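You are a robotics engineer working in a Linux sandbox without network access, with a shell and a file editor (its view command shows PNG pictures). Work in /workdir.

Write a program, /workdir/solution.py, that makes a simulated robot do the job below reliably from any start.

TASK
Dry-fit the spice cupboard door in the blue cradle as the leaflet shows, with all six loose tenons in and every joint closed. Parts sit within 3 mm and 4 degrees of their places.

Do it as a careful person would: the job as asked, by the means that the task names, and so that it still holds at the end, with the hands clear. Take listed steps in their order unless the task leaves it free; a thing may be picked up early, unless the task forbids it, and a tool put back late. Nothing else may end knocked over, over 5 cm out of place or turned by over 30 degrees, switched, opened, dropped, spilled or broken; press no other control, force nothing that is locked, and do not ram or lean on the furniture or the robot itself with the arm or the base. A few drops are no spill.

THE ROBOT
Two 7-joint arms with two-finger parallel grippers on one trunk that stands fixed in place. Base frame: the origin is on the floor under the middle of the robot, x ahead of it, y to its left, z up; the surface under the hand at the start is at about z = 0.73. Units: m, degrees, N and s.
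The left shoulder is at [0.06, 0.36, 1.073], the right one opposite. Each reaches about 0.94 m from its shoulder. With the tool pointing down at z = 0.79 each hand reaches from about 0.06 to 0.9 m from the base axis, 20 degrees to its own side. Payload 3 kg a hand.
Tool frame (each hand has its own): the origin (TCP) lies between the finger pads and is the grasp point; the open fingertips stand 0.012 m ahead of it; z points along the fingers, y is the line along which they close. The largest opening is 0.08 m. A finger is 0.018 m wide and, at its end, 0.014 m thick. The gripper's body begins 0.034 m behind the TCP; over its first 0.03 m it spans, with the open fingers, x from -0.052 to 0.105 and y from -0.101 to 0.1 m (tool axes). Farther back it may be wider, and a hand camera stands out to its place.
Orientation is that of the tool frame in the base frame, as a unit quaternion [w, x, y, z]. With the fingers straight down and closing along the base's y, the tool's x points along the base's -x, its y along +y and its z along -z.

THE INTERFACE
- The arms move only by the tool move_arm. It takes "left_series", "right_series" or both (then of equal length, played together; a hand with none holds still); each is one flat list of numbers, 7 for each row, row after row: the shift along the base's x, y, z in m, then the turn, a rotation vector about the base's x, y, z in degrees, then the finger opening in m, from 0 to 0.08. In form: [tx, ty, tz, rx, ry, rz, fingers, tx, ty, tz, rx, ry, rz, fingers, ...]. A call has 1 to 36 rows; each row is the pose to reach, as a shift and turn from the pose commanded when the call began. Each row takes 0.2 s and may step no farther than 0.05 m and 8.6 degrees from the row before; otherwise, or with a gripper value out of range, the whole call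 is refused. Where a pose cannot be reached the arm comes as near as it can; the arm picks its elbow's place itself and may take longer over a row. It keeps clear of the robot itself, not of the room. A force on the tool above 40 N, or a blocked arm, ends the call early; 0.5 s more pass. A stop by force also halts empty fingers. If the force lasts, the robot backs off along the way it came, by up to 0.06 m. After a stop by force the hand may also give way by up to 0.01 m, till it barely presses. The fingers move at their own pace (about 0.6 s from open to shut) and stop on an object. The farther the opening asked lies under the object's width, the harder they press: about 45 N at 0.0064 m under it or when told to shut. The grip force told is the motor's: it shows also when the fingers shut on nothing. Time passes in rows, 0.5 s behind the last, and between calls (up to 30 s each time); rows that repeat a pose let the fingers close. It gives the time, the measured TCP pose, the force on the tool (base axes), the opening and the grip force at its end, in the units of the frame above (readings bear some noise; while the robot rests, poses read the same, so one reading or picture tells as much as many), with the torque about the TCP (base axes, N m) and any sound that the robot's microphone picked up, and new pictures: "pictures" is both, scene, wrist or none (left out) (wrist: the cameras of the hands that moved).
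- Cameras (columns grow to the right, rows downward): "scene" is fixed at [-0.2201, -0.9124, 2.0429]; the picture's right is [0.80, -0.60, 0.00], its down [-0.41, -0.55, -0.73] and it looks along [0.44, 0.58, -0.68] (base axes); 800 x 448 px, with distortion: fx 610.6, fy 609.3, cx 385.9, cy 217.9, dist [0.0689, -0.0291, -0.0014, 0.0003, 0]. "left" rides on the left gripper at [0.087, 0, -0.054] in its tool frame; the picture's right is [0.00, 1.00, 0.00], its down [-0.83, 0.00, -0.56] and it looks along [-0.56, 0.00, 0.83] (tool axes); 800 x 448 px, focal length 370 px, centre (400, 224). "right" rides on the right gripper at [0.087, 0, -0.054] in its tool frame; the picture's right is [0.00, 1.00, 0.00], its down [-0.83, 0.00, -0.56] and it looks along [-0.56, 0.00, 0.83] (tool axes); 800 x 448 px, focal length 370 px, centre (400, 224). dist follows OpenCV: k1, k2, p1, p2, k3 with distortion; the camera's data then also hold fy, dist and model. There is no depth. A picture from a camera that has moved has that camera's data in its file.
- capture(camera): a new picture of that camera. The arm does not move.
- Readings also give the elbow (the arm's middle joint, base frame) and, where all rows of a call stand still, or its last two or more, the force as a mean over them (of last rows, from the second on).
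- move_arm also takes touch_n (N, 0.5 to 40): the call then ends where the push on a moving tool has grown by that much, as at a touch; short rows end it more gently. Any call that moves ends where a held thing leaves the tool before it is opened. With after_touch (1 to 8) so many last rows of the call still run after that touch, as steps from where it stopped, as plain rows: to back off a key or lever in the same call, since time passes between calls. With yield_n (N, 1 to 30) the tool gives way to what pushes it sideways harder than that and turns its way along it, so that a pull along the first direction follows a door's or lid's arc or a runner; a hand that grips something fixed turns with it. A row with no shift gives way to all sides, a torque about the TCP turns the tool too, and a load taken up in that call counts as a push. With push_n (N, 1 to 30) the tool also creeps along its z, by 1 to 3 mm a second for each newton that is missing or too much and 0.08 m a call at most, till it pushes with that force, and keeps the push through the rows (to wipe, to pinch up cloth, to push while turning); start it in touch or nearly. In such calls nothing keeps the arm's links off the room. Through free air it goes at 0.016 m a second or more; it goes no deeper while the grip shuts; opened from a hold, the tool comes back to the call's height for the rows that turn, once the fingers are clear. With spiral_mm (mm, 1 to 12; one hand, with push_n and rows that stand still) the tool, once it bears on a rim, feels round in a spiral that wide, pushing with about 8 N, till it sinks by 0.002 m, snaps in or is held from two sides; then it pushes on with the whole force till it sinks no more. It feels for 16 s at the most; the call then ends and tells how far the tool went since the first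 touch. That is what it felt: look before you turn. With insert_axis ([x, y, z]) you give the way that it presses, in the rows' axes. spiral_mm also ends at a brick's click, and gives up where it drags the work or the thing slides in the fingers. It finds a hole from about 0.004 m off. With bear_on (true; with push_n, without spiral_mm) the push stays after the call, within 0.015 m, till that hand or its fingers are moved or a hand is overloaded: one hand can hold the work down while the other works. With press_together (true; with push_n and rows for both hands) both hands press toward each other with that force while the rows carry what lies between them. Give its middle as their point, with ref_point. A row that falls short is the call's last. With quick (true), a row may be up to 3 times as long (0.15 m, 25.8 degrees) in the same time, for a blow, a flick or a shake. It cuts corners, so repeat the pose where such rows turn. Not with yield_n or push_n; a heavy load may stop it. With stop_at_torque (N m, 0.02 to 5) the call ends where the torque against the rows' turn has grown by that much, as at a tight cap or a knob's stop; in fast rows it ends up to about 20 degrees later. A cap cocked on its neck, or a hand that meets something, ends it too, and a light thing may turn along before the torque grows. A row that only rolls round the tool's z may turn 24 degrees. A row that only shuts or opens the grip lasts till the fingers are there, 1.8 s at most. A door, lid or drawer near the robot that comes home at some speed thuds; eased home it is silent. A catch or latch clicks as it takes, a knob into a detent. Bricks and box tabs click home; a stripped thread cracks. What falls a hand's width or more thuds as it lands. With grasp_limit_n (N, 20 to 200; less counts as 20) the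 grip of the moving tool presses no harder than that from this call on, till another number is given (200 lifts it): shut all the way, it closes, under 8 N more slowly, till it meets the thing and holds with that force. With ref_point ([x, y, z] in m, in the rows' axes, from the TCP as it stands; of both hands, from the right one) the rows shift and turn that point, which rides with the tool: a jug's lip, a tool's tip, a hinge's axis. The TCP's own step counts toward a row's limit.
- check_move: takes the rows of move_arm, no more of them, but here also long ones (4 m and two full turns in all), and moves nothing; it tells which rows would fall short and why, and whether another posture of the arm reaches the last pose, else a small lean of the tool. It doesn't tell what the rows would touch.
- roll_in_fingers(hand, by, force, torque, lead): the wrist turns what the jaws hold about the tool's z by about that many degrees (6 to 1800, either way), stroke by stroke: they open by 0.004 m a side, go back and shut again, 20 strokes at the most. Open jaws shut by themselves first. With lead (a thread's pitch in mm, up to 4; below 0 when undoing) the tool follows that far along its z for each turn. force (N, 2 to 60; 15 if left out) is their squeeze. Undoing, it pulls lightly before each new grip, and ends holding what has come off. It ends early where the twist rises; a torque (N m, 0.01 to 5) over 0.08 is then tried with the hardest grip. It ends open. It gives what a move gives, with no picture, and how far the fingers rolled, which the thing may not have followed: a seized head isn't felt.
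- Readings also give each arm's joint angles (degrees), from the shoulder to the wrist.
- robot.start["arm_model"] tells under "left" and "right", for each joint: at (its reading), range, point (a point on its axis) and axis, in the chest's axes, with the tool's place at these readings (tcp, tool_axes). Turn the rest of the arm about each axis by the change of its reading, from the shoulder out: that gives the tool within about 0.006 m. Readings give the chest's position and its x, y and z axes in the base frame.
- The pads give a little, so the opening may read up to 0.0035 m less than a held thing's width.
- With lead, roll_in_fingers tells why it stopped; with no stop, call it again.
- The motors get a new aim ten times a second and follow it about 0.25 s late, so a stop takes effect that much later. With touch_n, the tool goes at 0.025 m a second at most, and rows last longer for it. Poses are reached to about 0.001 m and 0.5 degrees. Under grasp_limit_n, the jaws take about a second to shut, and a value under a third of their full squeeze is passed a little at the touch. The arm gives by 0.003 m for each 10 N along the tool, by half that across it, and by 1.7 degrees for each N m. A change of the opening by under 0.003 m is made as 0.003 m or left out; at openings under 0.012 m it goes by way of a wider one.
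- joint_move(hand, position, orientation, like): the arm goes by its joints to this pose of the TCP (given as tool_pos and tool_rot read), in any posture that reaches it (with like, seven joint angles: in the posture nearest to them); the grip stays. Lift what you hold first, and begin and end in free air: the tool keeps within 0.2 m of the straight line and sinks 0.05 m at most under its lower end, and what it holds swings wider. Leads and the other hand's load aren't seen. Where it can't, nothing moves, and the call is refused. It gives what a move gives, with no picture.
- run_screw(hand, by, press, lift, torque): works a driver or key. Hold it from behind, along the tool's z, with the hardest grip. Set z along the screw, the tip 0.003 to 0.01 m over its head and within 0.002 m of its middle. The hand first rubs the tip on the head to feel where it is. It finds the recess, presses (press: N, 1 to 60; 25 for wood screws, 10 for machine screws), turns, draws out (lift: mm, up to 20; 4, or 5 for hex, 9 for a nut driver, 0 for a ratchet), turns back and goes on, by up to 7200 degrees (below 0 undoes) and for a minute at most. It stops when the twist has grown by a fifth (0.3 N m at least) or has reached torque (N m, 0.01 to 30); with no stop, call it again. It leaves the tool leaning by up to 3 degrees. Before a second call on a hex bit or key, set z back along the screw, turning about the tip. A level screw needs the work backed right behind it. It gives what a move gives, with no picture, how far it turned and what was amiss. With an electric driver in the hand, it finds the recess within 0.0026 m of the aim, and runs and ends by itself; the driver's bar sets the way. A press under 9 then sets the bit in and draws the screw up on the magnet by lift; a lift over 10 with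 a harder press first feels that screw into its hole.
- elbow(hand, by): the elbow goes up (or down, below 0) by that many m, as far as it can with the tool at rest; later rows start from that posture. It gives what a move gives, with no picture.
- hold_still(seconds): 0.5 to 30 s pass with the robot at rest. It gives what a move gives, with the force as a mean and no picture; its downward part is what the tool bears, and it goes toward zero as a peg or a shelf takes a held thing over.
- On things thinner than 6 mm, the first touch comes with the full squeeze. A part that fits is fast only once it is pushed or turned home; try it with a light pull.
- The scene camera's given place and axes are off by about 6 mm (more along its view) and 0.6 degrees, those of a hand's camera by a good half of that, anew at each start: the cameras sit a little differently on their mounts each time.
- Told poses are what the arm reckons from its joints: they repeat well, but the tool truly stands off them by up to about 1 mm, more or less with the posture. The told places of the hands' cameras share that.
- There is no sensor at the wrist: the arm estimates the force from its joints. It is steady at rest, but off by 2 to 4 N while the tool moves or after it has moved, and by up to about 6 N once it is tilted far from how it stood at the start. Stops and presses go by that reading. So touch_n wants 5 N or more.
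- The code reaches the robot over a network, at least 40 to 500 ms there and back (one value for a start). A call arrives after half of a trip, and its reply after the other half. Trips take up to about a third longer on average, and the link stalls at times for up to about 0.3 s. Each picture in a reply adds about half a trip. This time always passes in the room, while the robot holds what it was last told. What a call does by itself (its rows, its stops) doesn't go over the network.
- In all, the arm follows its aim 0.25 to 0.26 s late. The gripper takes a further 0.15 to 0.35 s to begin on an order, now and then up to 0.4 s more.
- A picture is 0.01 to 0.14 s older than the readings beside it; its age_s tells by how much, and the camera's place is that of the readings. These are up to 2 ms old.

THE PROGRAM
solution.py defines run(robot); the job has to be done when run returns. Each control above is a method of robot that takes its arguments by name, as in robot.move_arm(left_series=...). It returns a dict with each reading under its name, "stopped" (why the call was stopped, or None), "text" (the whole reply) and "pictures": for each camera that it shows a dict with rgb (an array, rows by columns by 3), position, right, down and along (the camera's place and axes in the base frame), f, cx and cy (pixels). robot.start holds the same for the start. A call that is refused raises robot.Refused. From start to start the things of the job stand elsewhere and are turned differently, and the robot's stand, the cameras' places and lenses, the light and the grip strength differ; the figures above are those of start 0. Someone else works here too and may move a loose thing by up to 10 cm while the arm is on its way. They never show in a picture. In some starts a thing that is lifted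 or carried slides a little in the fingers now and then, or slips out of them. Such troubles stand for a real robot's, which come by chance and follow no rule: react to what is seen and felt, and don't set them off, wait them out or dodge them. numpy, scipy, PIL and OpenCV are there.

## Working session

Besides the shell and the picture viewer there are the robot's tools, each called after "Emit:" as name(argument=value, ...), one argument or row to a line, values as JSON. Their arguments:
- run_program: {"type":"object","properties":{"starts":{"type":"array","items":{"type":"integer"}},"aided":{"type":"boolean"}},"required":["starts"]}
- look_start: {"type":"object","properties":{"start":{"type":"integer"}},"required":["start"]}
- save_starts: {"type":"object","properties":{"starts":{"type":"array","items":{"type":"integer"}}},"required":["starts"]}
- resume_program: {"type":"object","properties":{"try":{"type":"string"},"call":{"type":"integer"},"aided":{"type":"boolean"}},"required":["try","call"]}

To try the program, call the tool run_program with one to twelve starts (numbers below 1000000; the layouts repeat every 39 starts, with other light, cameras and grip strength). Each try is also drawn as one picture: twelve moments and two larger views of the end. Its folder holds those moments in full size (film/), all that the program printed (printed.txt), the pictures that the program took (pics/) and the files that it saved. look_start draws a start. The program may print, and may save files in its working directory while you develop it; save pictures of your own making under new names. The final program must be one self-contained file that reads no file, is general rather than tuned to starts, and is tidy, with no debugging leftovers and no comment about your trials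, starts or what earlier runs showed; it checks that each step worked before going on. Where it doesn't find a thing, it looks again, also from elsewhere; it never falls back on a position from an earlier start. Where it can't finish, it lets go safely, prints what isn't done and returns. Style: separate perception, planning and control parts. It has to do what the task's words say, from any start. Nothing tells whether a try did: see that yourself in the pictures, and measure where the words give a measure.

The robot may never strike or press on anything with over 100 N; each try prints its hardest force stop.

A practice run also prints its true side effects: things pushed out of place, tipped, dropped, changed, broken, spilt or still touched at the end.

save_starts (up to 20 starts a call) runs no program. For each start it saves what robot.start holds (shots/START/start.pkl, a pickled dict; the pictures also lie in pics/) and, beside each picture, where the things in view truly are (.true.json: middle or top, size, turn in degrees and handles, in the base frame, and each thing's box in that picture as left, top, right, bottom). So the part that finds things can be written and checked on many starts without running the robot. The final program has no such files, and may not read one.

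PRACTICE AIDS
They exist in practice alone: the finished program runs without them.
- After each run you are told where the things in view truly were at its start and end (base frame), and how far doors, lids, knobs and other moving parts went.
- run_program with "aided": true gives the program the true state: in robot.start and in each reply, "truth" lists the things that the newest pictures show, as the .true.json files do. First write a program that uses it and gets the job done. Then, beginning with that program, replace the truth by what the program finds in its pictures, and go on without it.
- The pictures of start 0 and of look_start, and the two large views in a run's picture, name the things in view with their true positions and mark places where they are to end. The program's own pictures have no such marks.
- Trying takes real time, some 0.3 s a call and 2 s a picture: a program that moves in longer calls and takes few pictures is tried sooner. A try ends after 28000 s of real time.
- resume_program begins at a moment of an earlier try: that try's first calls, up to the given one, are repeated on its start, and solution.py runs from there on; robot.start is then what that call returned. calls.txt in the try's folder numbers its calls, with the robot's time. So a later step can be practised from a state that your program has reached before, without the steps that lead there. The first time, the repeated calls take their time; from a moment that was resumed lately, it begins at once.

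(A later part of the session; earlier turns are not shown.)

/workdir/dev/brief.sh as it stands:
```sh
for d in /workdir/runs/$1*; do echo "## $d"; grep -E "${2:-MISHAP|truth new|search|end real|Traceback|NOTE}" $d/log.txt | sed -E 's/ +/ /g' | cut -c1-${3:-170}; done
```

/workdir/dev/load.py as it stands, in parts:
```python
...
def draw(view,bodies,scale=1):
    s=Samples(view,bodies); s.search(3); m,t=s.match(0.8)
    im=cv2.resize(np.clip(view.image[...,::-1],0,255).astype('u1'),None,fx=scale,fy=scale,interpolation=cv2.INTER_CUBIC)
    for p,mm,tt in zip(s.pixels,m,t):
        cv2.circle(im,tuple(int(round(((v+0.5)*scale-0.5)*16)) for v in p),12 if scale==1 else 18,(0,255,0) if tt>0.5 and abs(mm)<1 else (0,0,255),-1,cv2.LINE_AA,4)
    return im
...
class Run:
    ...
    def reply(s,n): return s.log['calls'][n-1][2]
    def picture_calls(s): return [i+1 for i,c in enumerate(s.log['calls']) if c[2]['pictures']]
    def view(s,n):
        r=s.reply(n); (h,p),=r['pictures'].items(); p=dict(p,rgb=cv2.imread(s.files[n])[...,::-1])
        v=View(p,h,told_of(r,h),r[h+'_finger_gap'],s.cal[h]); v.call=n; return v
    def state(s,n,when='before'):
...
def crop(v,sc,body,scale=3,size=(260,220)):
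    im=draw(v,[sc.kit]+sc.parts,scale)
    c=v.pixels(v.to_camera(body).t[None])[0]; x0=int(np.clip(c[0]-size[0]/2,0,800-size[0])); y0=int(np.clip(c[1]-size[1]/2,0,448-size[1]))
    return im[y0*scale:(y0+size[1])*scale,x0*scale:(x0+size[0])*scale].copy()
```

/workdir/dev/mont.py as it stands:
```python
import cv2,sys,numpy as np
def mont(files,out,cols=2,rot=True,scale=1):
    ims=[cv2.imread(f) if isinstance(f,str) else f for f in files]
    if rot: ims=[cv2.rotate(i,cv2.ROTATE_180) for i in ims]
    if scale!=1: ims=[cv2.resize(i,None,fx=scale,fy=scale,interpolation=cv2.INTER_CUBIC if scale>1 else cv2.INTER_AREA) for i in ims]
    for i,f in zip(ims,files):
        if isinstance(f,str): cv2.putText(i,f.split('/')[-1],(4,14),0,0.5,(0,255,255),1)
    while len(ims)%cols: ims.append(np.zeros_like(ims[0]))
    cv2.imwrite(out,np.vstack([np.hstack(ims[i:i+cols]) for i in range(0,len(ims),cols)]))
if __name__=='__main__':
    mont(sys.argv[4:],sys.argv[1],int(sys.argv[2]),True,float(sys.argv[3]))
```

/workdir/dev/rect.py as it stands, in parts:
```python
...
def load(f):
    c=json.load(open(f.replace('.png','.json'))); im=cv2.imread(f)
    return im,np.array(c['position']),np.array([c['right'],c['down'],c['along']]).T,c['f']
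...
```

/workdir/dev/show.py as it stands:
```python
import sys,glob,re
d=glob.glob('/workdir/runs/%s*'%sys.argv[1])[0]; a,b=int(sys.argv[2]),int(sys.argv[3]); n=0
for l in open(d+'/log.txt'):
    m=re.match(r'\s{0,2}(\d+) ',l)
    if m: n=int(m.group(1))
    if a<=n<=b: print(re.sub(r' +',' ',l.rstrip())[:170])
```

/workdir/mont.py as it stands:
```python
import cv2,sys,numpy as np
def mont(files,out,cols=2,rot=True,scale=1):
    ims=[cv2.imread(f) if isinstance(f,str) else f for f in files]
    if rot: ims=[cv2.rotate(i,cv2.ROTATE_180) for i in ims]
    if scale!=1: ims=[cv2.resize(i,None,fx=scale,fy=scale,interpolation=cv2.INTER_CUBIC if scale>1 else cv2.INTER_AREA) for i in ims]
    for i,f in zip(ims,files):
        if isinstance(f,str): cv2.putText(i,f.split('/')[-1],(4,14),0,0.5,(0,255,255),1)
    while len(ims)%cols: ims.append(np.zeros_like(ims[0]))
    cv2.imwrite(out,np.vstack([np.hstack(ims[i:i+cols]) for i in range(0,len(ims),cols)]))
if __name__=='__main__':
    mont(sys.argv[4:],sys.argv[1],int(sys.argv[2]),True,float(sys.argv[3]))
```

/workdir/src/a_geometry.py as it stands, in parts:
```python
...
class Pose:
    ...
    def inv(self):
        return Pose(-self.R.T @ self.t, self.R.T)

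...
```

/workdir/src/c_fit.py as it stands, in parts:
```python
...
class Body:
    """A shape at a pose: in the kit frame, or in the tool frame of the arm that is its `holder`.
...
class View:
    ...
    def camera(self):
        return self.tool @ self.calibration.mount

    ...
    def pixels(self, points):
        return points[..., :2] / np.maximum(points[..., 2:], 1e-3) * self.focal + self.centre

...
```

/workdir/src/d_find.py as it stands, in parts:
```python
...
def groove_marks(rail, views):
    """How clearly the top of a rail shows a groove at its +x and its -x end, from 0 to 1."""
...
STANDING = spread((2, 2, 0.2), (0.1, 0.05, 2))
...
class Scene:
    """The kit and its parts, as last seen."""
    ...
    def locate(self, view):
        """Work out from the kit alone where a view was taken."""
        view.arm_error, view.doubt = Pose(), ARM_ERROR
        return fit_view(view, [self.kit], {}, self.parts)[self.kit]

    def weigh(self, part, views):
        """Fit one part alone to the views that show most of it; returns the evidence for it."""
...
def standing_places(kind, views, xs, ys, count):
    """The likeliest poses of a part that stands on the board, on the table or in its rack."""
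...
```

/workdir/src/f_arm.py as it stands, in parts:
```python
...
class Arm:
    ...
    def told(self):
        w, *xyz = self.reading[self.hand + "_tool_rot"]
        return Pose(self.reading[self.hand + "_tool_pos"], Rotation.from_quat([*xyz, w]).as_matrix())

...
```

```bash
cd /workdir && bash dev/brief.sh 014 "MISHAP|truth new|search|Traceback|NOTE|SLID" 190
```

```text
## /workdir/runs/014_start108
 26 search 13s [('end rail', [124.0, 60.0, 63.0], 161, 0), ('twin rail', [-64.0, 358.0, 63.0], 12, 0), ('end rail', [-189.0, 356.0, 63.0], 111, 0)] missing [] leaflet [175. 114. -9.] -1.5
 SLID HELD tenon 70/0.96 at[ -0.2 142. 98.7] moved[ 0.1 0. -3.1 0. 0. 0. ] err[-0.2 0. 0.7] yaw+0 tilt0
 SLID HELD tenon 68/0.97 at[ 0.4 140.6 81.6] moved[ 0.4 0. -3.3 0. -0. 0. ] err[0.4 0.6 0.6] yaw-0 tilt0
 SLID HELD panel 108/0.84 at[ 0.1 70.4 254.6] moved[ 1.9 -0.3 -1.6 -0.2 0.3 -0.5] err[ 0.1 1.4 -0.4] yaw-1 tilt0
 SLID HELD panel 111/0.87 at[ 0.9 -71.8 275.1] moved[-0.3 -0.4 -1.9 -0.2 0.4 -0.1] err[-0.1 -0.8 0.1] yaw-0 tilt0
 SLID HELD panel 107/0.92 at[ 0.5 -71.4 256. ] moved[-0.5 -0.3 -2.2 -0.3 0.4 -0.1] err[-0.5 -0.4 -0. ] yaw+0 tilt0
 SLID HELD top stile 217/0.80 at[ -0.8 -0.7 247.6] moved[-0.2 0.7 -1.9 -0.3 -0. 0.3] err[0.2 0.3 0.6] yaw-0 tilt0
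 SLID HELD top stile 213/0.80 at[ -0. -1.2 229.6] moved[-0.8 0.6 -1.8 -0.4 -0.1 0.2] err[-0. -0.2 0.6] yaw+0 tilt179
 SLID HELD top stile 210/0.82 at[ -0. -1. 228.4] moved[-1.1 0.5 -1.8 -0.3 3.2 0.3] err[-0. 0. 0.4] yaw+0 tilt176
 SLID HELD top stile 210/0.82 at[ -0.3 -1.2 228.1] moved[-2.1 0. -1.9 -0.2 6.7 0.3] err[ 0.7 -0.2 0.1] yaw+0 tilt177
 SLID HELD top stile 209/0.82 at[ 0.2 -0.9 228.1] moved[-2.5 -0.1 -2.1 -0.2 9.9 0.4] err[1.2 0.1 0.1] yaw+0 tilt177
 SLID HELD top stile 214/0.83 at[ -0.2 -0.5 229.2] moved[-2.8 0.2 -1.5 -0.3 11.2 0.3] err[0.8 0.5 0.2] yaw+0 tilt179
 SLID HELD top stile 201/0.42 at[ 0.3 -1.7 216.6] moved[ -6.8 0.2 -12.4 0. 11.5 0.3] err[ 0.3 -0.7 -11.4] yaw+0 tilt176
402 MISHAP the left hand has met something
## /workdir/runs/014_start109
 26 search 19s [('twin rail', [114.0, 135.0, 62.0], 71, 0), ('end rail', [-165.0, 356.0, 63.0], 123, 0), ('end rail', [41.0, 260.0, 62.0], -15, 0)] missing [] leaflet [177. 212. -9.] -3.5
 65 truth new: twin groove rail [-40. 360. 62.] -90.0 0
 SLID HELD panel 111/0.87 at[ -0.2 -71.5 275.8] moved[-0.4 -0.3 -1.5 -0.3 0.2 -0. ] err[-0.2 -0.5 -0.2] yaw-0 tilt0
 SLID HELD panel 108/0.88 at[ -0.9 -70.4 255.9] moved[-0.2 -0.4 -2. -0.3 -0.1 0. ] err[-0.9 -1.4 -0.1] yaw-0 tilt0
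 SLID HELD panel 107/0.85 at[ -0.5 -72.4 254.7] moved[ -0.8 -0.1 -22.6 -0. -0.2 0.1] err[-0.5 -0.4 0.7] yaw-0 tilt0
 SLID HELD panel 108/0.84 at[ -0.5 -71.2 255.7] moved[ -1.1 -0.3 -23. -0.1 -0.1 0.1] err[-0.5 -0.2 0.7] yaw-0 tilt0
 SLID HELD top stile 217/0.80 at[ 0.9 0.8 248.2] moved[ 0.2 0.5 -1.8 -0.3 -0. 0.1] err[-0.1 -0.2 0.2] yaw-0 tilt0
 SLID HELD top stile 211/0.82 at[ 0.1 -0.2 228.6] moved[ 0.1 0.5 -1.9 -0.4 -0.1 0.1] err[ 0.1 -0.2 0.6] yaw-0 tilt0
## /workdir/runs/014_start110
 26 search 19s [('twin rail', [-240.0, 75.0, 63.0], 130, 0), ('end rail', [-233.0, 155.0, 63.0], 116, 0), ('end rail', [31.0, 260.0, 63.0], -62, 0)] missing [] leaflet [173. 192. -9.] -6.0
 67 MISHAP the left arm was stopped: stopped in row 2 (left hand): the force on the tool passed its limit at 40 N (the readings are from after the stop); the commanded pose is now the measur
 67 NOTE recover tenon tool [ 0.9 141.7 88.2] gap 5.8 clock 151.5
 85 MISHAP the left arm was stopped: stopped in row 2 (left hand): the force on the tool passed its limit at 40 N (the readings are from after the stop); the commanded pose is now the measur
 85 NOTE recover tenon tool [ 0.4 2.2 87.3] gap 6.8 clock 183.5
 92 MISHAP the left arm was stopped: stopped in row 1 (left hand): the held thing left the tool; the commanded pose is now the measured one
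 92 NOTE recover tenon held tool [-179.8 -339.7 76.6] gap 0.0 clock 195.6
105 search 0s [] missing ['tenon'] leaflet [173. 192. -9.] -6.0
116 search 0s [] missing ['tenon'] leaflet [173. 192. -9.] -6.0
240 search 0s [] missing ['tenon', 'panel'] leaflet [173. 192. -9.] -6.0
240 MISHAP the panel isn't where it was
240 NOTE recover panel tool [ 47.3 -290.2 173.1] gap 28.1 clock 473.3
253 search 0s [] missing ['tenon', 'panel'] leaflet [173. 192. -9.] -6.0
264 search 0s [] missing ['tenon', 'panel'] leaflet [173. 192. -9.] -6.0
264 NOTE impasse there is no way to get the right panel into place
311 NOTE impasse there is no way to get the upper right tenon into place
## /workdir/runs/014_start111
 28 search 18s [('twin rail', [-203.0, 237.0, 62.0], 126, 0), ('end rail', [82.0, 230.0, 62.0], 101, 0)] missing ['end rail'] leaflet [155. 150. -9.] -0.5
174 NOTE impasse there is no way to get the right rail into place
 SLID HELD panel 124/0.94 at[ 0.8 70.6 276.1] moved[ 0.7 -0.6 -1.6 -0.2 0.4 0.1] err[-0.2 -0.4 0.1] yaw+0 tilt0
 SLID HELD panel 119/0.93 at[ 0.3 70.3 255.6] moved[ 0.5 -0.4 -1.8 -0.2 0.4 0.1] err[ 0.3 -0.7 -0.4] yaw+0 tilt0
 SLID HELD tenon 64/0.95 at[ 0.1 141.1 225.9] moved[-0.2 -0.2 -1.9 0. 0. -0. ] err[ 0.1 0.1 -1.1] yaw-0 tilt1
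 SLID HELD tenon 37/0.84 at[ -0.4 141.1 202. ] moved[ 0.1 -0. -7.1 0.1 -0. -0. ] err[-0.4 0.1 -6. ] yaw-0 tilt1
## /workdir/runs/014_start112
 28 search 14s [('end rail', [-104.0, 199.0, 63.0], 0, 0), ('twin rail', [-177.0, 365.0, 63.0], 131, 0), ('end rail', [-76.0, 333.0, 63.0], 26, 0)] missing [] leaflet [189. 114. -9.] 0.0
 69 truth new: end rail [-219. 271. 62.] 90.0 0
 SLID HELD panel 124/0.92 at[ 0.4 71. 275. ] moved[ 0.1 -0.3 -2.4 -0.1 0.5 -0.1] err[ 0.4 -1. 0. ] yaw-0 tilt0
 SLID HELD panel 119/0.93 at[ -1. 71. 255.9] moved[ 0.3 -0.2 -1.8 -0. 0.8 0.2] err[ 0. -1. -0.1] yaw-0 tilt0
 SLID HELD panel 111/0.90 at[ 0. -71.9 275.1] moved[-0.6 -0.4 -1.9 -0.2 0.5 -0.1] err[ 0. -0.9 -0.9] yaw-1 tilt0
 SLID HELD panel 107/0.89 at[ -0.9 -69.2 256. ] moved[-0.8 -0.1 -1.5 -0.2 0.4 -0.1] err[ 0.1 -0.2 -0. ] yaw-1 tilt0
376 MISHAP the right arm was stopped: stopped in row 5 (right hand): the held thing left the tool; the commanded pose is now the measured one
376 NOTE recover top stile held tool [-119.7 -39.2 70.1] gap 0.0 clock 641.7
389 search 6s [('top stile', [-120.0, -1.0, 27.0], 90, 0)] missing [] leaflet [189. 114. -9.] 0.0
397 MISHAP the right arm was stopped: stopped in row 6 (right hand): the held thing left the tool; the commanded pose is now the measured one
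397 NOTE recover top stile held tool [-120. -41.4 227.1] gap 0.0 clock 692.8
400 truth new: grooved stile [-147. -2. 28.] -92.0 90
410 search 6s [] missing ['top stile'] leaflet [189. 114. -9.] 0.0
423 search 6s [] missing ['top stile'] leaflet [189. 114. -9.] 0.0
423 NOTE impasse there is no way to get the top stile into place
## /workdir/runs/014_start113
 26 search 18s [('end rail', [-34.0, 348.0, 63.0], -74, 0), ('twin rail', [-202.0, 252.0, 63.0], 165, 0), ('end rail', [55.0, 222.0, 63.0], -43, 0)] missing [] leaflet [179. 104. -9.] -0.5
 SLID HELD panel 111/0.78 at[ -0.7 70.8 276.6] moved[ 0.9 -0.2 -1.6 -0.2 -0. -0.5] err[-0.7 0.8 0.6] yaw-1 tilt0
 SLID HELD panel 106/0.92 at[ 0.8 70.3 255.5] moved[ 1.2 -0.5 -2.2 -0.2 -0. -0.5] err[-0.2 1.3 0.5] yaw-0 tilt0
 SLID HELD panel 106/0.94 at[ 0.8 -71.2 255.1] moved[-0. -0.2 -2.1 -0.2 0.3 -0.1] err[-0.2 -0.2 0.1] yaw+0 tilt0
 SLID HELD top stile 203/0.77 at[ 1.9 1. 248.9] moved[ 0.8 -0.1 -2.2 -0.2 0. 0.2] err[ 0.9 -0. -0.1] yaw+0 tilt0
 SLID HELD top stile 213/0.81 at[ -0.3 -0.7 229.3] moved[ 0.4 0.6 -1.6 -0.4 -0.1 0.1] err[0.7 0.3 0.3] yaw+0 tilt0
## /workdir/runs/014_start114
 26 search 11s [('end rail', [-125.0, 363.0, 62.0], -109, 0), ('twin rail', [97.0, 98.0, 63.0], 58, 0)] missing ['end rail'] leaflet [159. 136. -9.] -2.0
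166 NOTE impasse there is no way to get the right rail into place
## /workdir/runs/014_start115
 26 search 19s [('twin rail', [-164.0, 205.0, 62.0], 6, 0), ('end rail', [-214.0, 312.0, 62.0], 117, 0), ('end rail', [7.0, 366.0, 63.0], -13, 0)] missing [] leaflet [177. 166. -9.] 3.5
## /workdir/runs/014_start116
 26 search 13s [('twin rail', [-176.0, 363.0, 62.0], 118, 0), ('end rail', [-55.0, 352.0, 62.0], -90, 0), ('end rail', [53.0, 295.0, 63.0], -39, 0)] missing [] leaflet [167. 220. -9.] 1.5
102 MISHAP the left arm was stopped: stopped in row 10 (left hand): the held thing left the tool; the commanded pose is now the measured one
102 NOTE recover tenon held tool [ -93.7 -244.4 149.2] gap 0.0 clock 204.3
105 truth new: loose tenon [-136. -317. 30.] 179.0 90
115 search 0s [] missing ['tenon'] leaflet [167. 220. -9.] 1.5
126 search 0s [] missing ['tenon'] leaflet [167. 220. -9.] 1.5
 SLID HELD panel 108/0.92 at[ 0.2 -70.2 254.8] moved[ 0.9 -0.4 -2. -0.2 0.3 -0.1] err[ 0.2 -0.2 -0.2] yaw-1 tilt0
 SLID HELD panel 114/0.92 at[ -1. -71.3 275.3] moved[-0.2 -0.5 -2. -0.2 0.5 -0.1] err[ 0. -0.3 -0.7] yaw-0 tilt0
 SLID HELD panel 107/0.92 at[ -0.9 -70.1 255.8] moved[ 0.1 -0.4 -1.8 -0.2 0.4 -0.1] err[ 0.1 -0.1 -0.2] yaw-0 tilt1
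302 MISHAP the left arm was stopped: stopped in row 7 (left hand): the force on the tool passed its limit at 40 N (the readings are from after the stop); the commanded pose is now the measur
302 NOTE recover tenon tool [-125.2 -292.4 51.6] gap 30.1 clock 587.4
316 search 0s [] missing ['tenon'] leaflet [167. 220. -9.] 1.5
327 search 0s [] missing ['tenon'] leaflet [167. 220. -9.] 1.5
332 MISHAP the left arm was stopped: stopped in row 7 (left hand): the force on the tool passed its limit at 40 N (the readings are from after the stop); the commanded pose is now the measur
332 NOTE recover tenon tool [-125.2 -292.3 51.3] gap 29.4 clock 663.6
346 search 0s [] missing ['tenon'] leaflet [167. 220. -9.] 1.5
357 search 0s [] missing ['tenon'] leaflet [167. 220. -9.] 1.5
364 MISHAP the fingers didn't close on the tenon
364 NOTE recover tenon tool [-127.9 -294. 41.1] gap 30.1 clock 747.5
368 truth new: loose tenon [-132. -319. 30.] 158.0 90
368 truth new: loose tenon [-123. -339. 24.] -90.0 6
378 search 0s [] missing ['tenon', 'tenon'] leaflet [167. 220. -9.] 1.5
389 search 0s [] missing ['tenon', 'tenon'] leaflet [167. 220. -9.] 1.5
394 search 0s [] missing ['tenon', 'tenon', 'tenon'] leaflet [167. 220. -9.] 1.5
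394 MISHAP the tenon isn't where it was
394 NOTE recover tenon tool [-124.5 -339.6 86.8] gap 29.8 clock 823.6
409 search 0s [] missing ['tenon', 'tenon', 'tenon'] leaflet [167. 220. -9.] 1.5
420 search 0s [] missing ['tenon', 'tenon', 'tenon'] leaflet [167. 220. -9.] 1.5
420 NOTE impasse there is no way to get the upper left tenon into place
## /workdir/runs/014_start118
 28 search 13s [('end rail', [-234.0, 33.0, 63.0], -59, 0), ('twin rail', [78.0, 132.0, 63.0], 97, 0), ('end rail', [70.0, 265.0, 63.0], 63, 0)] missing [] leaflet [165. 226. -9.] -0.5
 58 MISHAP the left arm was stopped: stopped in row 5 (left hand): the held thing left the tool; the commanded pose is now the measured one
 58 NOTE recover twin rail held tool [ 78.8 132.5 148.5] gap 0.0 clock 129.1
 71 search 5s [('twin rail', [79.0, 133.0, 62.0], 98, 0)] missing [] leaflet [165. 226. -9.] -0.5
 87 truth new: twin groove rail [-80. 360. 62.] -90.0 0
 93 MISHAP the left arm was stopped: stopped in row 12 (left hand): the held thing left the tool; the commanded pose is now the measured one
 93 NOTE recover tenon held tool [-115.7 -107.5 193.2] gap 0.0 clock 206.4
 96 truth new: loose tenon [-137. -150. 20.] -90.0 0
106 search 0s [] missing ['tenon'] leaflet [165. 226. -9.] -0.5
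119 search 0s [] missing ['tenon'] leaflet [165. 226. -9.] -0.5
179 MISHAP the right arm was stopped: stopped in row 13 (right hand): the held thing left the tool; the commanded pose is now the measured one
179 NOTE recover tenon held tool [ -43.2 -188.2 149.8] gap 0.0 clock 370.8
183 truth new: loose tenon [ -80. -229. 20.] -90.0 1
193 search 0s [] missing ['tenon', 'tenon'] leaflet [165. 226. -9.] -0.5
206 search 0s [] missing ['tenon', 'tenon'] leaflet [165. 226. -9.] -0.5
311 search 0s [] missing ['tenon', 'tenon', 'panel'] leaflet [165. 226. -9.] -0.5
311 MISHAP the panel isn't where it was
311 NOTE recover panel tool [ -12.3 -314.6 175.2] gap 28.0 clock 608.0
325 search 0s [] missing ['tenon', 'tenon', 'panel'] leaflet [165. 226. -9.] -0.5
338 search 0s [] missing ['tenon', 'tenon', 'panel'] leaflet [165. 226. -9.] -0.5
 SLID HELD panel 125/0.94 at[ 0.8 69.3 275.1] moved[ 0.2 -0.8 -2.3 -0.2 1. 0.1] err[-0.2 -0.7 -0.9] yaw+0 tilt1
 SLID HELD panel 120/0.94 at[ 0.1 70.4 256.7] moved[-0. -0.4 -1.9 -0.2 0.9 0.1] err[ 0.1 -0.6 -0.3] yaw-0 tilt0
363 NOTE impasse there is no way to get the right panel into place
387 NOTE impasse there is no way to get the upper middle tenon into place
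```

```bash
cd /workdir && python3 dev/show.py 014_start108 335 402 | cut -c1-150
```

```text
336 look l tcp[ 0.5 0.2 238.7] arm[ 0.4 0. -0.4] kit 401/0.97
 HELD top stile 218/1.00 at[ 0.5 0.2 229.8] moved[ 0. -0. -0.5 0. 2.9 0.1] err[0.5 1.2 1.8] yaw+0 tilt176
337 look r tcp[-239.8 -169.1 401.5] arm[ 0.2 -0.9 0.6] kit 805/0.87
 SLID HELD top stile 210/0.82 at[ -0. -1. 228.4] moved[-1.1 0.5 -1.8 -0.3 3.2 0.3] err[-0. 0. 0.4] yaw+0 tilt176
 low: panel(0,-69) 22/0.36
338 push 8.0 -> 11.6 off [0.6 0.7] F[-1.3, 1.4, 6.8] at [0.8 0.5]
339 push 34.0 -> 34.2 off [0. 0.1] F[0.4, -0.5, -3.5] at [0.8 0.5]
341 look l tcp[ -0.2 0.3 238.5] arm[ 0.4 -0.4 -0.4] kit 382/0.93
 HELD top stile 218/1.00 at[ -0.2 0.9 229.4] moved[ 0.1 -0. -0.8 0. 6. 0.1] err[0.8 1.9 1.4] yaw+0 tilt177
342 look r tcp[-239.9 -169. 401.6] arm[ 0.3 -0.9 0.7] kit 804/0.86
 SLID HELD top stile 210/0.82 at[ -0.3 -1.2 228.1] moved[-2.1 0. -1.9 -0.2 6.7 0.3] err[ 0.7 -0.2 0.1] yaw+0 tilt177
343 push 8.0 -> 11.5 off [0.5 0.5] F[-0.5, 2.0, 3.9] at [-0.8 0.2]
344 push 34.0 -> 34.0 off [-0.4 0.2] F[-0.3, -1.5, -2.0] at [-0.8 0.2]
346 look l tcp[ 0.1 0.4 238.9] arm[ 0.5 -0.3 -0.4] kit 373/0.95
 HELD top stile 216/1.00 at[ 0.1 -0.2 230.4] moved[-1.6 -0. 0.1 0. 10. 0.1] err[1.1 0.8 2.4] yaw+0 tilt177
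347 look r tcp[-239.9 -169.1 401.5] arm[ 0.3 -0.9 0.8] kit 803/0.86
 SLID HELD top stile 209/0.82 at[ 0.2 -0.9 228.1] moved[-2.5 -0.1 -2.1 -0.2 9.9 0.4] err[1.2 0.1 0.1] yaw+0 tilt177
 low: panel(0,-69) 21/0.43
348 push 8.0 -> 16.8 off [1.3 0.2] F[-2.2, 4.4, 12.4] at [ 0.8 -0.2]
349 push 34.0 -> 34.1 off [0.1 0.1] F[-1.1, -0.9, -3.5] at [ 0.8 -0.2]
351 look l tcp[ 0.1 0.5 239.5] arm[ 0.4 -0.4 -0.1] kit 400/0.91
 HELD top stile 216/1.00 at[ 0.1 0.3 230.9] moved[-1.6 -0. -0. 0. 11.1 0.1] err[1.1 1.3 1.9] yaw+0 tilt179
352 look r tcp[-239.9 -169.1 401.4] arm[ 0.2 -0.8 0.7] kit 804/0.87
 SLID HELD top stile 214/0.83 at[ -0.2 -0.5 229.2] moved[-2.8 0.2 -1.5 -0.3 11.2 0.3] err[0.8 0.5 0.2] yaw+0 tilt179
353 push 8.0 -> 19.3 off [ 2. -0.7] F[-1.1, 3.5, 15.2] at [-0.1 1.5]
354 push 34.0 -> 33.9 off [0. 0.7] F[-0.6, -0.1, -2.7] at [-0.1 1.5]
356 look l tcp[ 0. 0.2 239.2] arm[ 0.2 -0.6 0. ] kit 410/0.91
 HELD top stile 216/1.00 at[ -0. 0.2 230.6] moved[-1.6 -0. -0. 0. 11.4 0.1] err[1. 1.2 1.6] yaw+0 tilt179
357 look r tcp[-239.9 -169. 401.4] arm[ 0.3 -0.8 0.7] kit 803/0.86
 HELD top stile 212/0.82 at[ -0.4 -0.6 229.2] moved[-2.8 0.4 -1.2 -0.3 11.4 0.2] err[0.6 0.4 0.2] yaw+0 tilt179
358 push 8.0 -> 17.3 off [ 1.5 -0.1] F[-0.7, 3.6, 15.6] at [-0. -0.9]
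359 push 34.0 -> 33.5 off [0.3 0.5] F[1.4, 0.3, -1.7] at [-0. -0.9]
361 look l tcp[ 1. 0.7 238.6] arm[ 0.3 -0.4 0.2] kit 401/0.90
 HELD top stile 137/1.00 at[ 0.9 0.8 229.7] moved[-1.7 -0. -0.2 0. 11.9 0.2] err[0.9 0.8 1.7] yaw+0 tilt179
362 look r tcp[-240. -169.1 401.4] arm[ 0.3 -0.8 0.7] kit 804/0.86
 HELD top stile 216/0.82 at[ 0.6 -0.4 228.6] moved[-3. 0.4 -1.1 -0.3 12.6 0.3] err[ 0.6 -0.4 0.6] yaw+0 tilt179
363 push 8.0 -> 11.5 off [-0.2 -0.2] F[-1.3, 2.0, 5.3] at [1.8 1. ]
364 push 34.0 -> 34.4 off [-0.3 -0. ] F[0.7, -0.5, -4.2] at [1.8 1. ]
366 look l tcp[ 0.7 0.3 238.4] arm[ 0.4 -0.5 -0. ] kit 394/0.96
 HELD top stile 128/1.00 at[ 0.7 0.6 228.4] moved[-1.9 -0.1 -1.3 0.1 12.9 0.5] err[0.7 1.6 0.4] yaw+0 tilt176
367 look r tcp[-240. -169. 401.4] arm[ 0.3 -0.8 0.8] kit 803/0.87
 SLID HELD top stile 201/0.42 at[ 0.3 -1.7 216.6] moved[ -6.8 0.2 -12.4 0. 11.5 0.3] err[ 0.3 -0.7 -11.4] yaw+0 tilt176
368 push 8.0 -> 8.9 off [-0.1 -0.2] F[-1.1, 2.0, -1.3] at [-1.2 2.4]
369 push -3.0 -> 0.0 off [-0.6 0.1] F[0.0, 2.4, 1.0] at [-1.2 2.4]
370 push -0.5 -> 0.2 off [-0.5 0.1] F[0.0, 1.9, -0.9] at [-1.2 2.4]
371 grip 32 gap 31.9 force 0.1
373 grip 0 gap 0.0 force 20.8
374 push -3.0 -> 12.0 off [ 1.4 -0.8] F[-0.7, 2.5, 27.0] at [0.1 8.8]
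375 push 11.5 -> 12.5 off [-0.3 -0.4] F[-0.7, 0.0, 1.1] at [0.1 8.8]
376 PRESSED top stile proud 12.0
378 push -3.0 -> 11.5 off [ 1.2 -0.4] F[-0.8, -0.6, 24.9] at [ 0.1 14.8]
379 push -5.0 -> 11.3 off [-1.7 -0.2] F[0.2, 0.9, 29.0] at [ 0.1 14.8]
380 push 10.8 -> 11.8 off [0.4 0.1] F[-1.3, 1.0, 2.3] at [ 0.1 14.8]
381 PRESSED top stile proud 11.3
383 push -3.0 -> 12.3 off [ 1.3 -1.1] F[-2.6, 1.5, 25.2] at [0.1 2.8]
384 push -5.6 -> 12.2 off [-1.4 -0.5] F[-1.3, 1.5, 29.5] at [0.1 2.8]
385 push 11.7 -> 12.6 off [0.1 0. ] F[1.0, -0.2, 0.3] at [0.1 2.8]
386 PRESSED top stile proud 12.2
388 look l tcp[ -1.8 2.2 280.9] arm[-0.5 -1.2 0.4] kit 663/0.81
 top stile 165/0.27 at[ -0.3 -0.5 205.9] moved[ 0. 0.3 1.4 -0.1 -0.3 0.3] err[ 0.7 -1.5 -10.1] yaw+1 tilt176
391 look l tcp[ -1.1 139.6 278.6] arm[ 1. -0.9 1. ] kit 539/0.78
 end rail 63/0.75 at[ -0.9 139.7 119.9] moved[-0.7 -0.4 -0. -0.1 -0.2 -0.3] err[-0.9 -0.3 -0.1] yaw-0 tilt1
 low: top stile(0,0) 356/0.32
393 grip 0 gap 0.0 force 21.1
394 push -3.0 -> 1.6 off [0.1 0.1] F[-0.6, 0.5, 9.5] at [ -0.3 141. ]
395 push -11.9 -> 1.4 off [-0.4 -0.3] F[-0.8, 1.2, 21.3] at [ -0.3 141. ]
396 push -15.5 -> 1.4 off [-1.3 -0.2] F[1.1, 2.3, 28.5] at [ -0.3 141. ]
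397 push 0.9 -> 1.9 off [-0.1 0.4] F[-0.2, 0.4, 1.4] at [ -0.3 141. ]
398 PRESSED top stile proud 1.4
400 look l tcp[ -2.2 -140.4 277. ] arm[2.5 0.8 1.8] kit 718/0.83
 end rail 71/0.80 at[ -0. -141.8 119.7] moved[ 0.6 -0.2 0. 0.3 0. 0.6] err[-1. 0.2 0.7] yaw-1 tilt0
 low: top stile(0,0) 328/0.04
402 MISHAP the left hand has met something
```

```bash
cd /workdir && python3 dev/show.py 014_start108 296 335 | cut -c1-150; cat > /tmp/a.py <<'EOF'
exec(open('/workdir/dev/load.py').read())
R=Run('014_start108'); ims=[]
cs=[c for c in R.looks if 325<=c<=337]
print(cs)
for n in (cs[0],cs[-3]):
    v,sc,f=R.state(n,'after'); ims.append(draw(v,[sc.kit]+sc.parts,1))
cv2.imwrite('/workdir/v/a.png',np.vstack(ims))
EOF
python3 /tmp/a.py
```

```text
296 look l tcp[ -1.4 -140.7 242.8] arm[ 0.1 -2.2 1. ] kit 972/0.82
 HELD tenon 79/0.65 at[ -1.5 -140.8 226.5] moved[0.1 0.1 0.1 0. 0. 0. ] err[-0.5 -3.8 -3.5] yaw-0 tilt0
298 look l tcp[ 0.5 -141. 223.2] arm[ 0. -2.2 1.2] kit 997/0.77
 HELD tenon 68/0.57 at[ 0.4 -141.1 206.8] moved[ 0.3 0.1 0. 0. -0. 0. ] err[-0.6 -4.1 -3.2] yaw-0 tilt0
299 push 14.5 -> 17.3 off [ 0.1 -0.1] F[-1.6, 0.4, 5.3] at [ 0.4 -141.1]
300 push 2.0 -> 16.9 off [ 1.9 -1. ] F[-0.5, 3.1, 24.3] at [ 0.4 -141.1]
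301 push 15.9 -> 17.2 off [0.1 0.3] F[-1.6, 0.4, 0.6] at [ 0.4 -141.1]
302 grip 20 gap 19.4 force 0.0
304 grip 0 gap 0.0 force 21.3
305 push -3.0 -> 3.0 off [0.3 0.6] F[0.0, 1.7, 8.5] at [ 0.3 -140.9]
306 push -12.0 -> 2.6 off [-0.3 1.3] F[0.3, 0.9, 22.0] at [ 0.3 -140.9]
307 push -15.7 -> 2.4 off [-0.7 1. ] F[0.1, 2.1, 29.2] at [ 0.3 -140.9]
308 push 1.9 -> 3.0 off [0.3 0.2] F[-0.2, 0.7, 3.7] at [ 0.3 -140.9]
309 PRESSED upper right tenon proud 2.4
311 push -3.0 -> 0.6 off [-0.5 0.2] F[0.7, 1.0, 5.3] at [ 0.3 -134.9]
312 push -12.0 -> 0.2 off [-0.1 0.7] F[0.9, 1.1, 20.1] at [ 0.3 -134.9]
313 push -18.4 -> -0.1 off [-0.5 0.9] F[-1.2, 3.5, 27.7] at [ 0.3 -134.9]
314 push -21.4 -> -0.5 off [-1. 1.4] F[-1.1, 2.3, 32.7] at [ 0.3 -134.9]
315 push -1.0 -> 0.2 off [0.1 0.8] F[0.0, 0.8, 1.7] at [ 0.3 -134.9]
316 PRESSED upper right tenon proud -0.5
318 look l tcp[ -0.2 -141.6 252.1] arm[-0. -2.4 1.2] kit 983/0.77
 tenon 25/0.72 at[ 0.3 -141.1 181. ] moved[ 0. 0. -0. 0. 0. -0.] err[ 0.3 5.9 -10. ] yaw-0 tilt64
 end rail 132/0.94 at[ -0. -141.5 119.8] moved[-0.6 0.3 -0. 0.1 0. -0.1] err[-0. -0.5 0.8] yaw-0 tilt0
318 === top stile at [-120.3 0.1] -> top stile [0. 0.] by left grasp [180. 0. 0.] [0. 0. 8.5] open 42 cost 0.0 clock 535.2 real 722
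320 look l tcp[-120.8 2.2 79.7] arm[ 1.7 -0.8 1. ] kit 287/0.77
 top stile 216/1.00 at[-119.8 0.1 27.3] moved[ 0. -0.5 0.1 0. -0. -0.1] err[0.2 0.1 1.3] yaw+0 tilt0
322 look l tcp[-119.7 0. 36.4] arm[ 1.7 -0.8 1.3] kit 162/0.43
 top stile 218/1.00 at[-119.5 0.1 26.9] moved[-0. -0.3 -0.4 0. 0. 0. ] err[0.5 0.1 0.9] yaw+0 tilt0
 low: kit(0,0) 162/0.43
324 grip 0 gap 19.9 force 27.1
327 look l tcp[ -0. -0.5 257.9] arm[ 0.3 -0. -0.5] kit 404/0.96
 HELD top stile 218/1.00 at[ -0. -0.5 249.3] moved[ 0. -0. -0.1 0. 0. 0.1] err[1. 0.5 2.3] yaw-0 tilt0
329 look r tcp[-239.7 -168.8 401.6] arm[ 0.1 -0.7 0.5] kit 805/0.86
 SLID HELD top stile 217/0.80 at[ -0.8 -0.7 247.6] moved[-0.2 0.7 -1.9 -0.3 -0. 0.3] err[0.2 0.3 0.6] yaw-0 tilt0
 low: panel(0,-69) 22/0.23
331 look l tcp[ 0.6 -0.3 239.9] arm[ 0.8 -0.2 -0.3] kit 406/0.94
 HELD top stile 218/1.00 at[ 0.6 -0.4 231.3] moved[ 0. -0. -0.1 0. 0. 0.1] err[0.6 0.6 2.3] yaw+0 tilt179
332 look r tcp[-239.6 -169.1 401.6] arm[ 0.1 -0.8 0.7] kit 805/0.86
 SLID HELD top stile 213/0.80 at[ -0. -1.2 229.6] moved[-0.8 0.6 -1.8 -0.4 -0.1 0.2] err[-0. -0.2 0.6] yaw+0 tilt179
333 push 8.0 -> 11.6 off [0.5 1.3] F[-0.6, 0.3, 6.9] at [0.5 0. ]
334 push 34.0 -> 33.4 off [-0.5 0.4] F[0.4, 0.3, -2.3] at [0.5 0. ]
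[327, 329, 331, 332, 336, 337]
```

View /workdir/v/a.png

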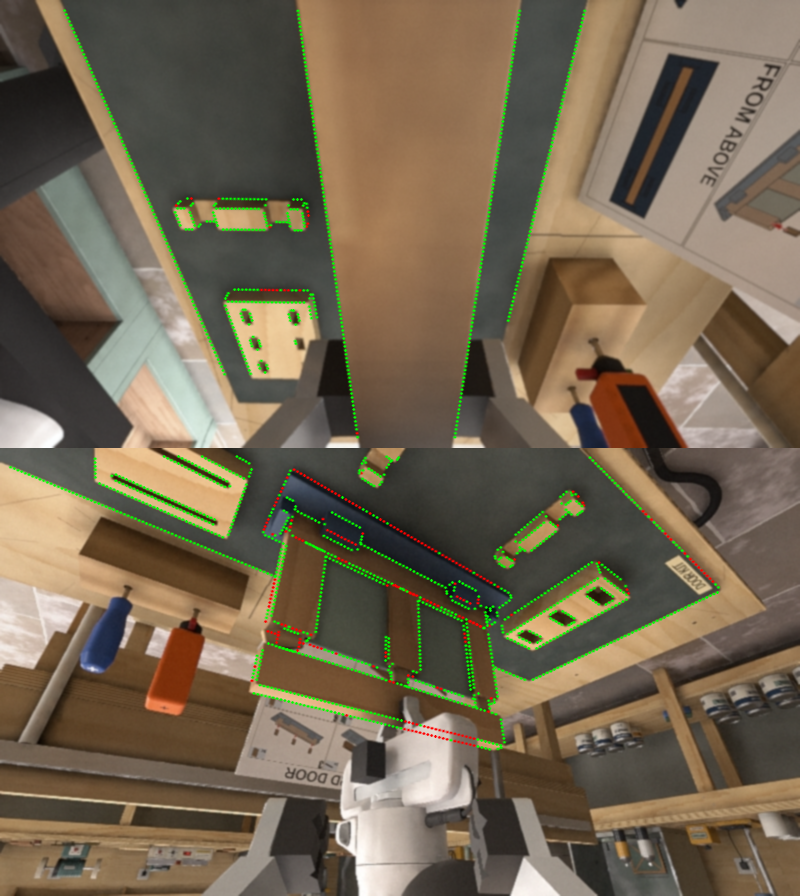

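```bash
cd /workdir && python3 dev/show.py 014_start108 286 296 | cut -c1-170; cat > /tmp/a.py <<'EOF'
exec(open('/workdir/dev/load.py').read())
R=Run('014_start108'); ims=[]
cs=[c for c in R.looks if 289<=c<=298]+[318]
print(cs)
for n in cs:
    v,sc,f=R.state(n,'after'); b=[x for x in f if x.kind=='tenon'][0]; ims.append(crop(v,sc,b,2,(200,200)))
    print(n,[ (t['centre'],t['yaw'],t['tilt']) for t in R.reply(n)['truth'] if 'tenon' in t['name']], v.told.t)
cv2.imwrite('/workdir/v/a.png',np.hstack(ims))
EOF
python3 /tmp/a.py
```

```text
286 push -0.0 -> 1.0 off [-0.1 -0.1] F[0.5, -0.7, 2.7] at [ 0.1 -0.3]
287 PRESSED upper middle tenon proud 0.5
289 look l tcp[ -0.3 -0.9 250.9] arm[ 0.3 -1.3 -0. ] kit 691/0.86
 tenon 18/0.89 at[ 0.2 -0.5 181. ] moved[-0.1 -0.1 0. -0.1 -0.1 -0.4] err[0.2 0.5 0. ] yaw-0 tilt1
 bottom stile 41/0.95 at[ 0.1 1.2 34.7] moved[-0. 0. 0. -0. -0. -0.] err[0.1 1.2 0.7] yaw+0 tilt0
 twin rail 132/0.80 at[ -0. -0.1 120.4] moved[ 0.2 0.1 0.1 0. 0.1 -0.1] err[-0. -0.1 1.4] yaw+0 tilt0
289 === tenon at [-124.9 -339.3] -> upper right tenon [ 0. -141.] by left grasp [180. 0. 0.] [ 0. 0. 15.7] open 30 cost 0.0 clock 495.2 real 656
291 look l tcp[-126.7 -334.3 86.6] arm[ 4.7 -1.7 -2.2] kit 811/0.37
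 tenon 28/0.21 at[-124.5 -339.3 24.2] moved[-0. -0.5 0. 0.3 -0. 0.1] err[ 0.5 -0.3 0.2] yaw+0 tilt0
 low: kit(0,0) 811/0.37
293 grip 0 gap 7.7 force 27.2
296 look l tcp[ -1.4 -140.7 242.8] arm[ 0.1 -2.2 1. ] kit 972/0.82
 HELD tenon 79/0.65 at[ -1.5 -140.8 226.5] moved[0.1 0.1 0.1 0. 0. 0. ] err[-0.5 -3.8 -3.5] yaw-0 tilt0
[289, 291, 296, 298, 318]
289 [([0.684, 0.301, 0.795], -90.0, 1), ([0.685, 0.159, 0.795], -90.0, 1), ([0.686, 0.019, 0.795], -90.0, 0), ([0.684, 0.3, 0.92], -90.0, 2), ([0.685, 0.159, 0.92], -90.0, 1), ([0.56, -0.179, 0.763], -90.0, 0)] [0.69 0.16 0.99]
291 [([0.684, 0.301, 0.795], -90.0, 1), ([0.685, 0.159, 0.795], -90.0, 1), ([0.686, 0.019, 0.795], -90.0, 0), ([0.684, 0.3, 0.92], -90.0, 2), ([0.685, 0.159, 0.92], -90.0, 1), ([0.56, -0.179, 0.763], -90.0, 0)] [ 0.56 -0.18  0.82]
296 [([0.684, 0.301, 0.795], -90.0, 1), ([0.685, 0.159, 0.795], -90.0, 1), ([0.686, 0.019, 0.795], -90.0, 0), ([0.684, 0.3, 0.92], -90.0, 2), ([0.685, 0.159, 0.92], -90.0, 1), ([0.684, 0.023, 0.969], -90.0, 0)] [0.68 0.02 0.98]
298 [([0.684, 0.301, 0.795], -90.0, 1), ([0.685, 0.159, 0.795], -90.0, 1), ([0.686, 0.019, 0.795], -90.0, 0), ([0.684, 0.3, 0.92], -90.0, 2), ([0.685, 0.159, 0.92], -90.0, 1), ([0.686, 0.023, 0.949], -90.0, 0)] [0.69 0.02 0.96]
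318 [([0.684, 0.3, 0.795], -90.0, 1), ([0.685, 0.159, 0.795], -90.0, 1), ([0.685, 0.018, 0.795], -90.0, 0), ([0.684, 0.3, 0.92], -90.0, 1), ([0.685, 0.159, 0.92], -90.0, 1), ([0.685, 0.013, 0.93], -90.0, 64)] [0.69 0.02 0.99]
```

View /workdir/v/a.png

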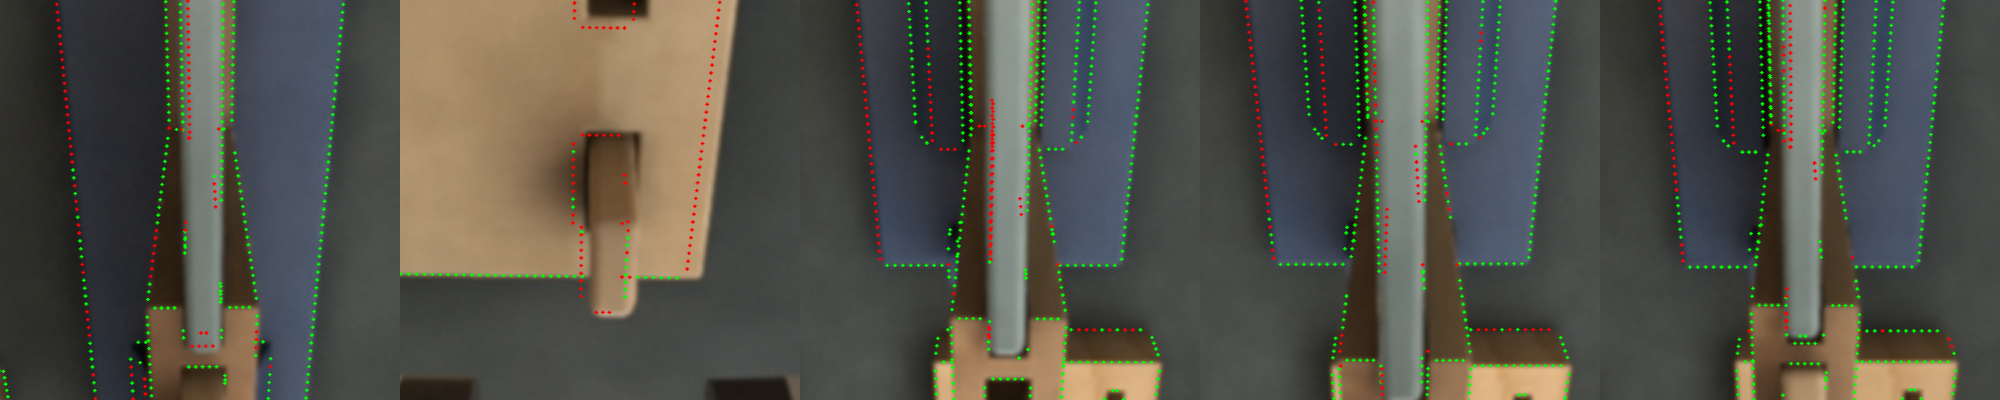

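```bash
cd /workdir && python3 dev/show.py 014_start110 236 240 | cut -c1-170; python3 dev/show.py 014_start118 307 311 | cut -c1-170; python3 dev/show.py 014_start110 60 68 | cut -c1-170; cat > /tmp/a.py <<'EOF'
exec(open('/workdir/dev/load.py').read())
ims=[]
for name,n in (('014_start110',240),('014_start118',311)):
    R=Run(name)
    v,sc,f=R.state(n,'after'); ims.append(draw(v,[sc.kit]+sc.parts,1))
cv2.imwrite('/workdir/v/a.png',np.hstack(ims))
EOF
python3 /tmp/a.py
```

```text
236 !! None None ['stops so far: 2, the hardest at 40 N']
237 !! None None ['stops so far: 2, the hardest at 40 N']
237 look l tcp[ 1.8 66.2 227.1] arm[-0.3 0.3 -0.4] kit 720/0.76
 panel 64/0.83 at[ 0.1 70. 118. ] moved[-1.1 0.2 0. -0. -0. 0. ] err[0.1 1. 0. ] yaw+0 tilt0
238 !! None None ['stops so far: 2, the hardest at 40 N']
238 === panel at [ 47.5 -290.7] -> right panel [ 0. -70.5] by left grasp [180. 0. 0.] [ 0. 0. 55.] open 28 cost 0.0 clock 468.9 real 540
239 !! None None ['stops so far: 2, the hardest at 40 N']
240 !! None None ['stops so far: 2, the hardest at 40 N']
240 look l tcp[ 47.3 -290.2 173.1] arm[ 0.7 0.3 -0.5] kit 830/0.86
 panel 122/0.28 at[ 47.3 -290.6 72.9] moved[ 0. 0.2 -0. 0.7 0. -0.2] err[ 0.3 -0.6 -0.1] yaw+1 tilt3
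240 search 0s [] missing ['tenon', 'panel'] leaflet [173. 192. -9.] -6.0
240 MISHAP the panel isn't where it was
240 NOTE recover panel tool [ 47.3 -290.2 173.1] gap 28.1 clock 473.3
307 PRESSED right rail proud 0.1
309 look r tcp[ -0.3 -141.2 224. ] arm[ 0.3 -0.1 -0.1] kit 734/0.86
 end rail 157/0.97 at[ -0.3 -141. 119.7] moved[ 0.2 -0.2 0.2 -0. 0.4 0.3] err[-0.3 0. 0.7] yaw+0 tilt0
309 === panel at [ -12.4 -290.1] -> left panel [ 0. 70.5] by right grasp [ 0. -30. 0.] [-25. 0. 57.9] open 28 cost 7.5 clock 604.2 real 638
311 look r tcp[ -12.3 -314.6 175.2] arm[-0.1 -0.6 0.6] kit 831/0.85
 panel 92/0.27 at[ -9.9 -290.1 73. ] moved[ 0. -2.5 -0. -1.3 0. -0.3] err[ 3.1 -0.1 0. ] yaw-0 tilt3
311 search 0s [] missing ['tenon', 'tenon', 'panel'] leaflet [165. 226. -9.] -0.5
311 MISHAP the panel isn't where it was
311 NOTE recover panel tool [ -12.3 -314.6 175.2] gap 28.0 clock 608.0
 60 push 14.5 -> 14.5 off [0.4 0.2] F[-1.3, 0.1, 2.7] at [ 0.4 142.2]
 61 push 2.0 -> 5.5 off [ 0.7 -0.1] F[-4.3, 0.4, 10.6] at [ 0.4 142.2]
 62 push 4.5 -> 5.5 off [ 0.4 -0.4] F[-1.3, 1.4, 4.3] at [ 0.4 142.2]
 63 grip 20 gap 20.5 force 0.1
 65 grip 0 gap 0.0 force 17.2
 66 push -3.0 -> 2.1 off [ 1. -0.6] F[-0.2, -0.9, 12.9] at [ 0.4 142.4]
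 67 !! stopped in row 2 (left hand): the force on the tool passed its limit at 40 N (the readings are from after the stop); the commanded pose is now the measured one Non
 67 MISHAP the left arm was stopped: stopped in row 2 (left hand): the force on the tool passed its limit at 40 N (the readings are from after the stop); the commanded po
 67 NOTE recover tenon tool [ 0.9 141.7 88.2] gap 5.8 clock 151.5
 68 !! None None ['stops so far: 1, the hardest at 40 N']
 68 === tenon at [-180.2 -292.3] -> lower middle tenon [0. 0.] by left grasp [180. 0. 0.] [ 0. 0. 15.7] open 30 cost 0.0 clock 153.2 real 167
```

View /workdir/v/a.png

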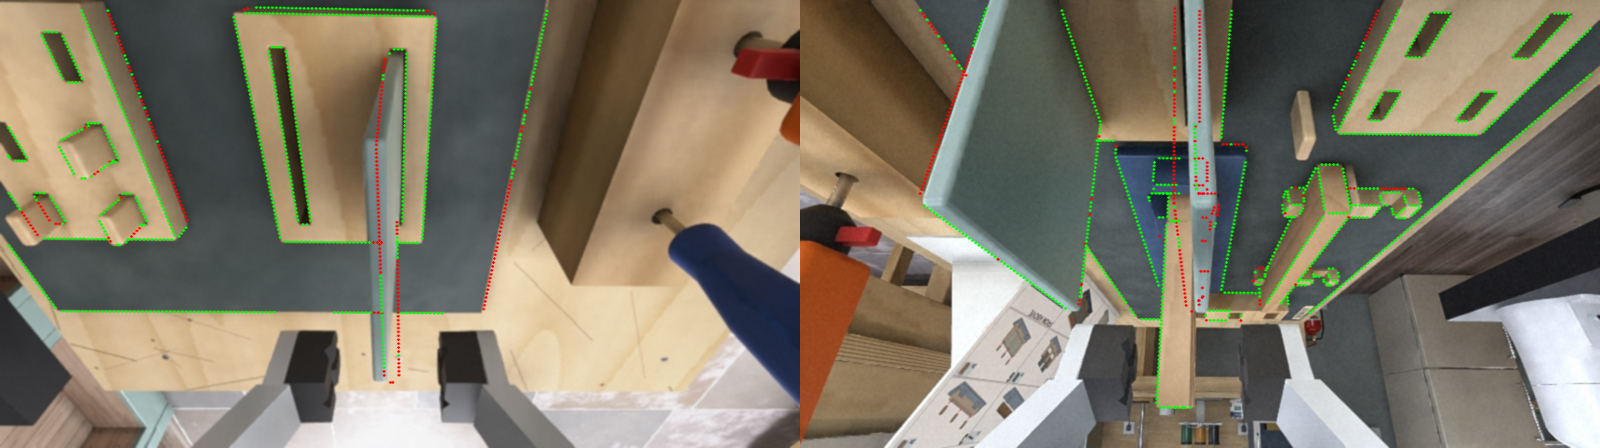

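```bash
cd /workdir && cat > /tmp/a.py <<'EOF'
exec(open('/workdir/dev/load.py').read())
ims=[]
for name,at in (('014_start111',(0.009,0.363)),('014_start114',(0.031,0.342))):
    R=Run(name); sc=Scene()
    views=[R.view(n) for n in R.picture_calls() if n<=28][1:]
    views=[v for v in views if v.call not in R.looks]
    for v in views: sc.locate(v)
    print([v.call for v in views])
    P=standing_places('twin rail',views,(-0.38,0.2),(-0.56,0.56),6)
    for p in P:
        b=Body('twin rail',p,STANDING); e=sc.weigh(b,views); print(p.t*1000,round(p.yaw),e.points,round(e.share,2),groove_marks(b,views))
    row=[]
    for v in views[:6]:
        c=v.pixels(v.camera.inv(np.array([[*at,0.08]])))[0]; x0=int(np.clip(c[0]-130,0,540)); y0=int(np.clip(c[1]-130,0,188))
        row.append(np.clip(v.image[y0:y0+260,x0:x0+260,::-1],0,255).astype('u1'))
    ims.append(np.hstack(row))
w=min(i.shape[1] for i in ims)
cv2.imwrite('/workdir/v/a.png',np.vstack([i[:,:w] for i in ims]))
EOF
python3 /tmp/a.py
```

```text
[5, 7, 9, 11, 13, 15, 18, 20, 22, 24, 26, 28]
[-203.   236.    62.5] 124 550 0.97 [1. 1.]
[ 81.  230.   62.5] 100 460 0.83 [1.   0.05]
[  9.  363.   62.5] 43 508 0.74 [0.4  0.11]
[ 79.  242.   62.5] 100 435 0.87 [1.   0.05]
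[-196.   226.    62.5] 124 583 0.97 [1. 1.]
[  0.  355.   62.5] 43 508 0.74 [0.42 0.11]
[5, 7, 9, 11, 13, 15, 18, 20, 22, 24, 26]
[96.  98.  62.5] 57 541 0.93 [0.86 1.  ]
[-125.   362.    62.5] 72 580 0.92 [0.12 0.78]
[ 32.  343.   62.5] 43 454 0.69 [0.37 0.07]
[103.  108.   62.5] 57 541 0.93 [0.86 1.  ]
[89.  87.  62.5] 57 532 0.96 [0.86 1.  ]
[ 45.  539.   53.5] 53 479 0.15 [0.12 0.05]
```

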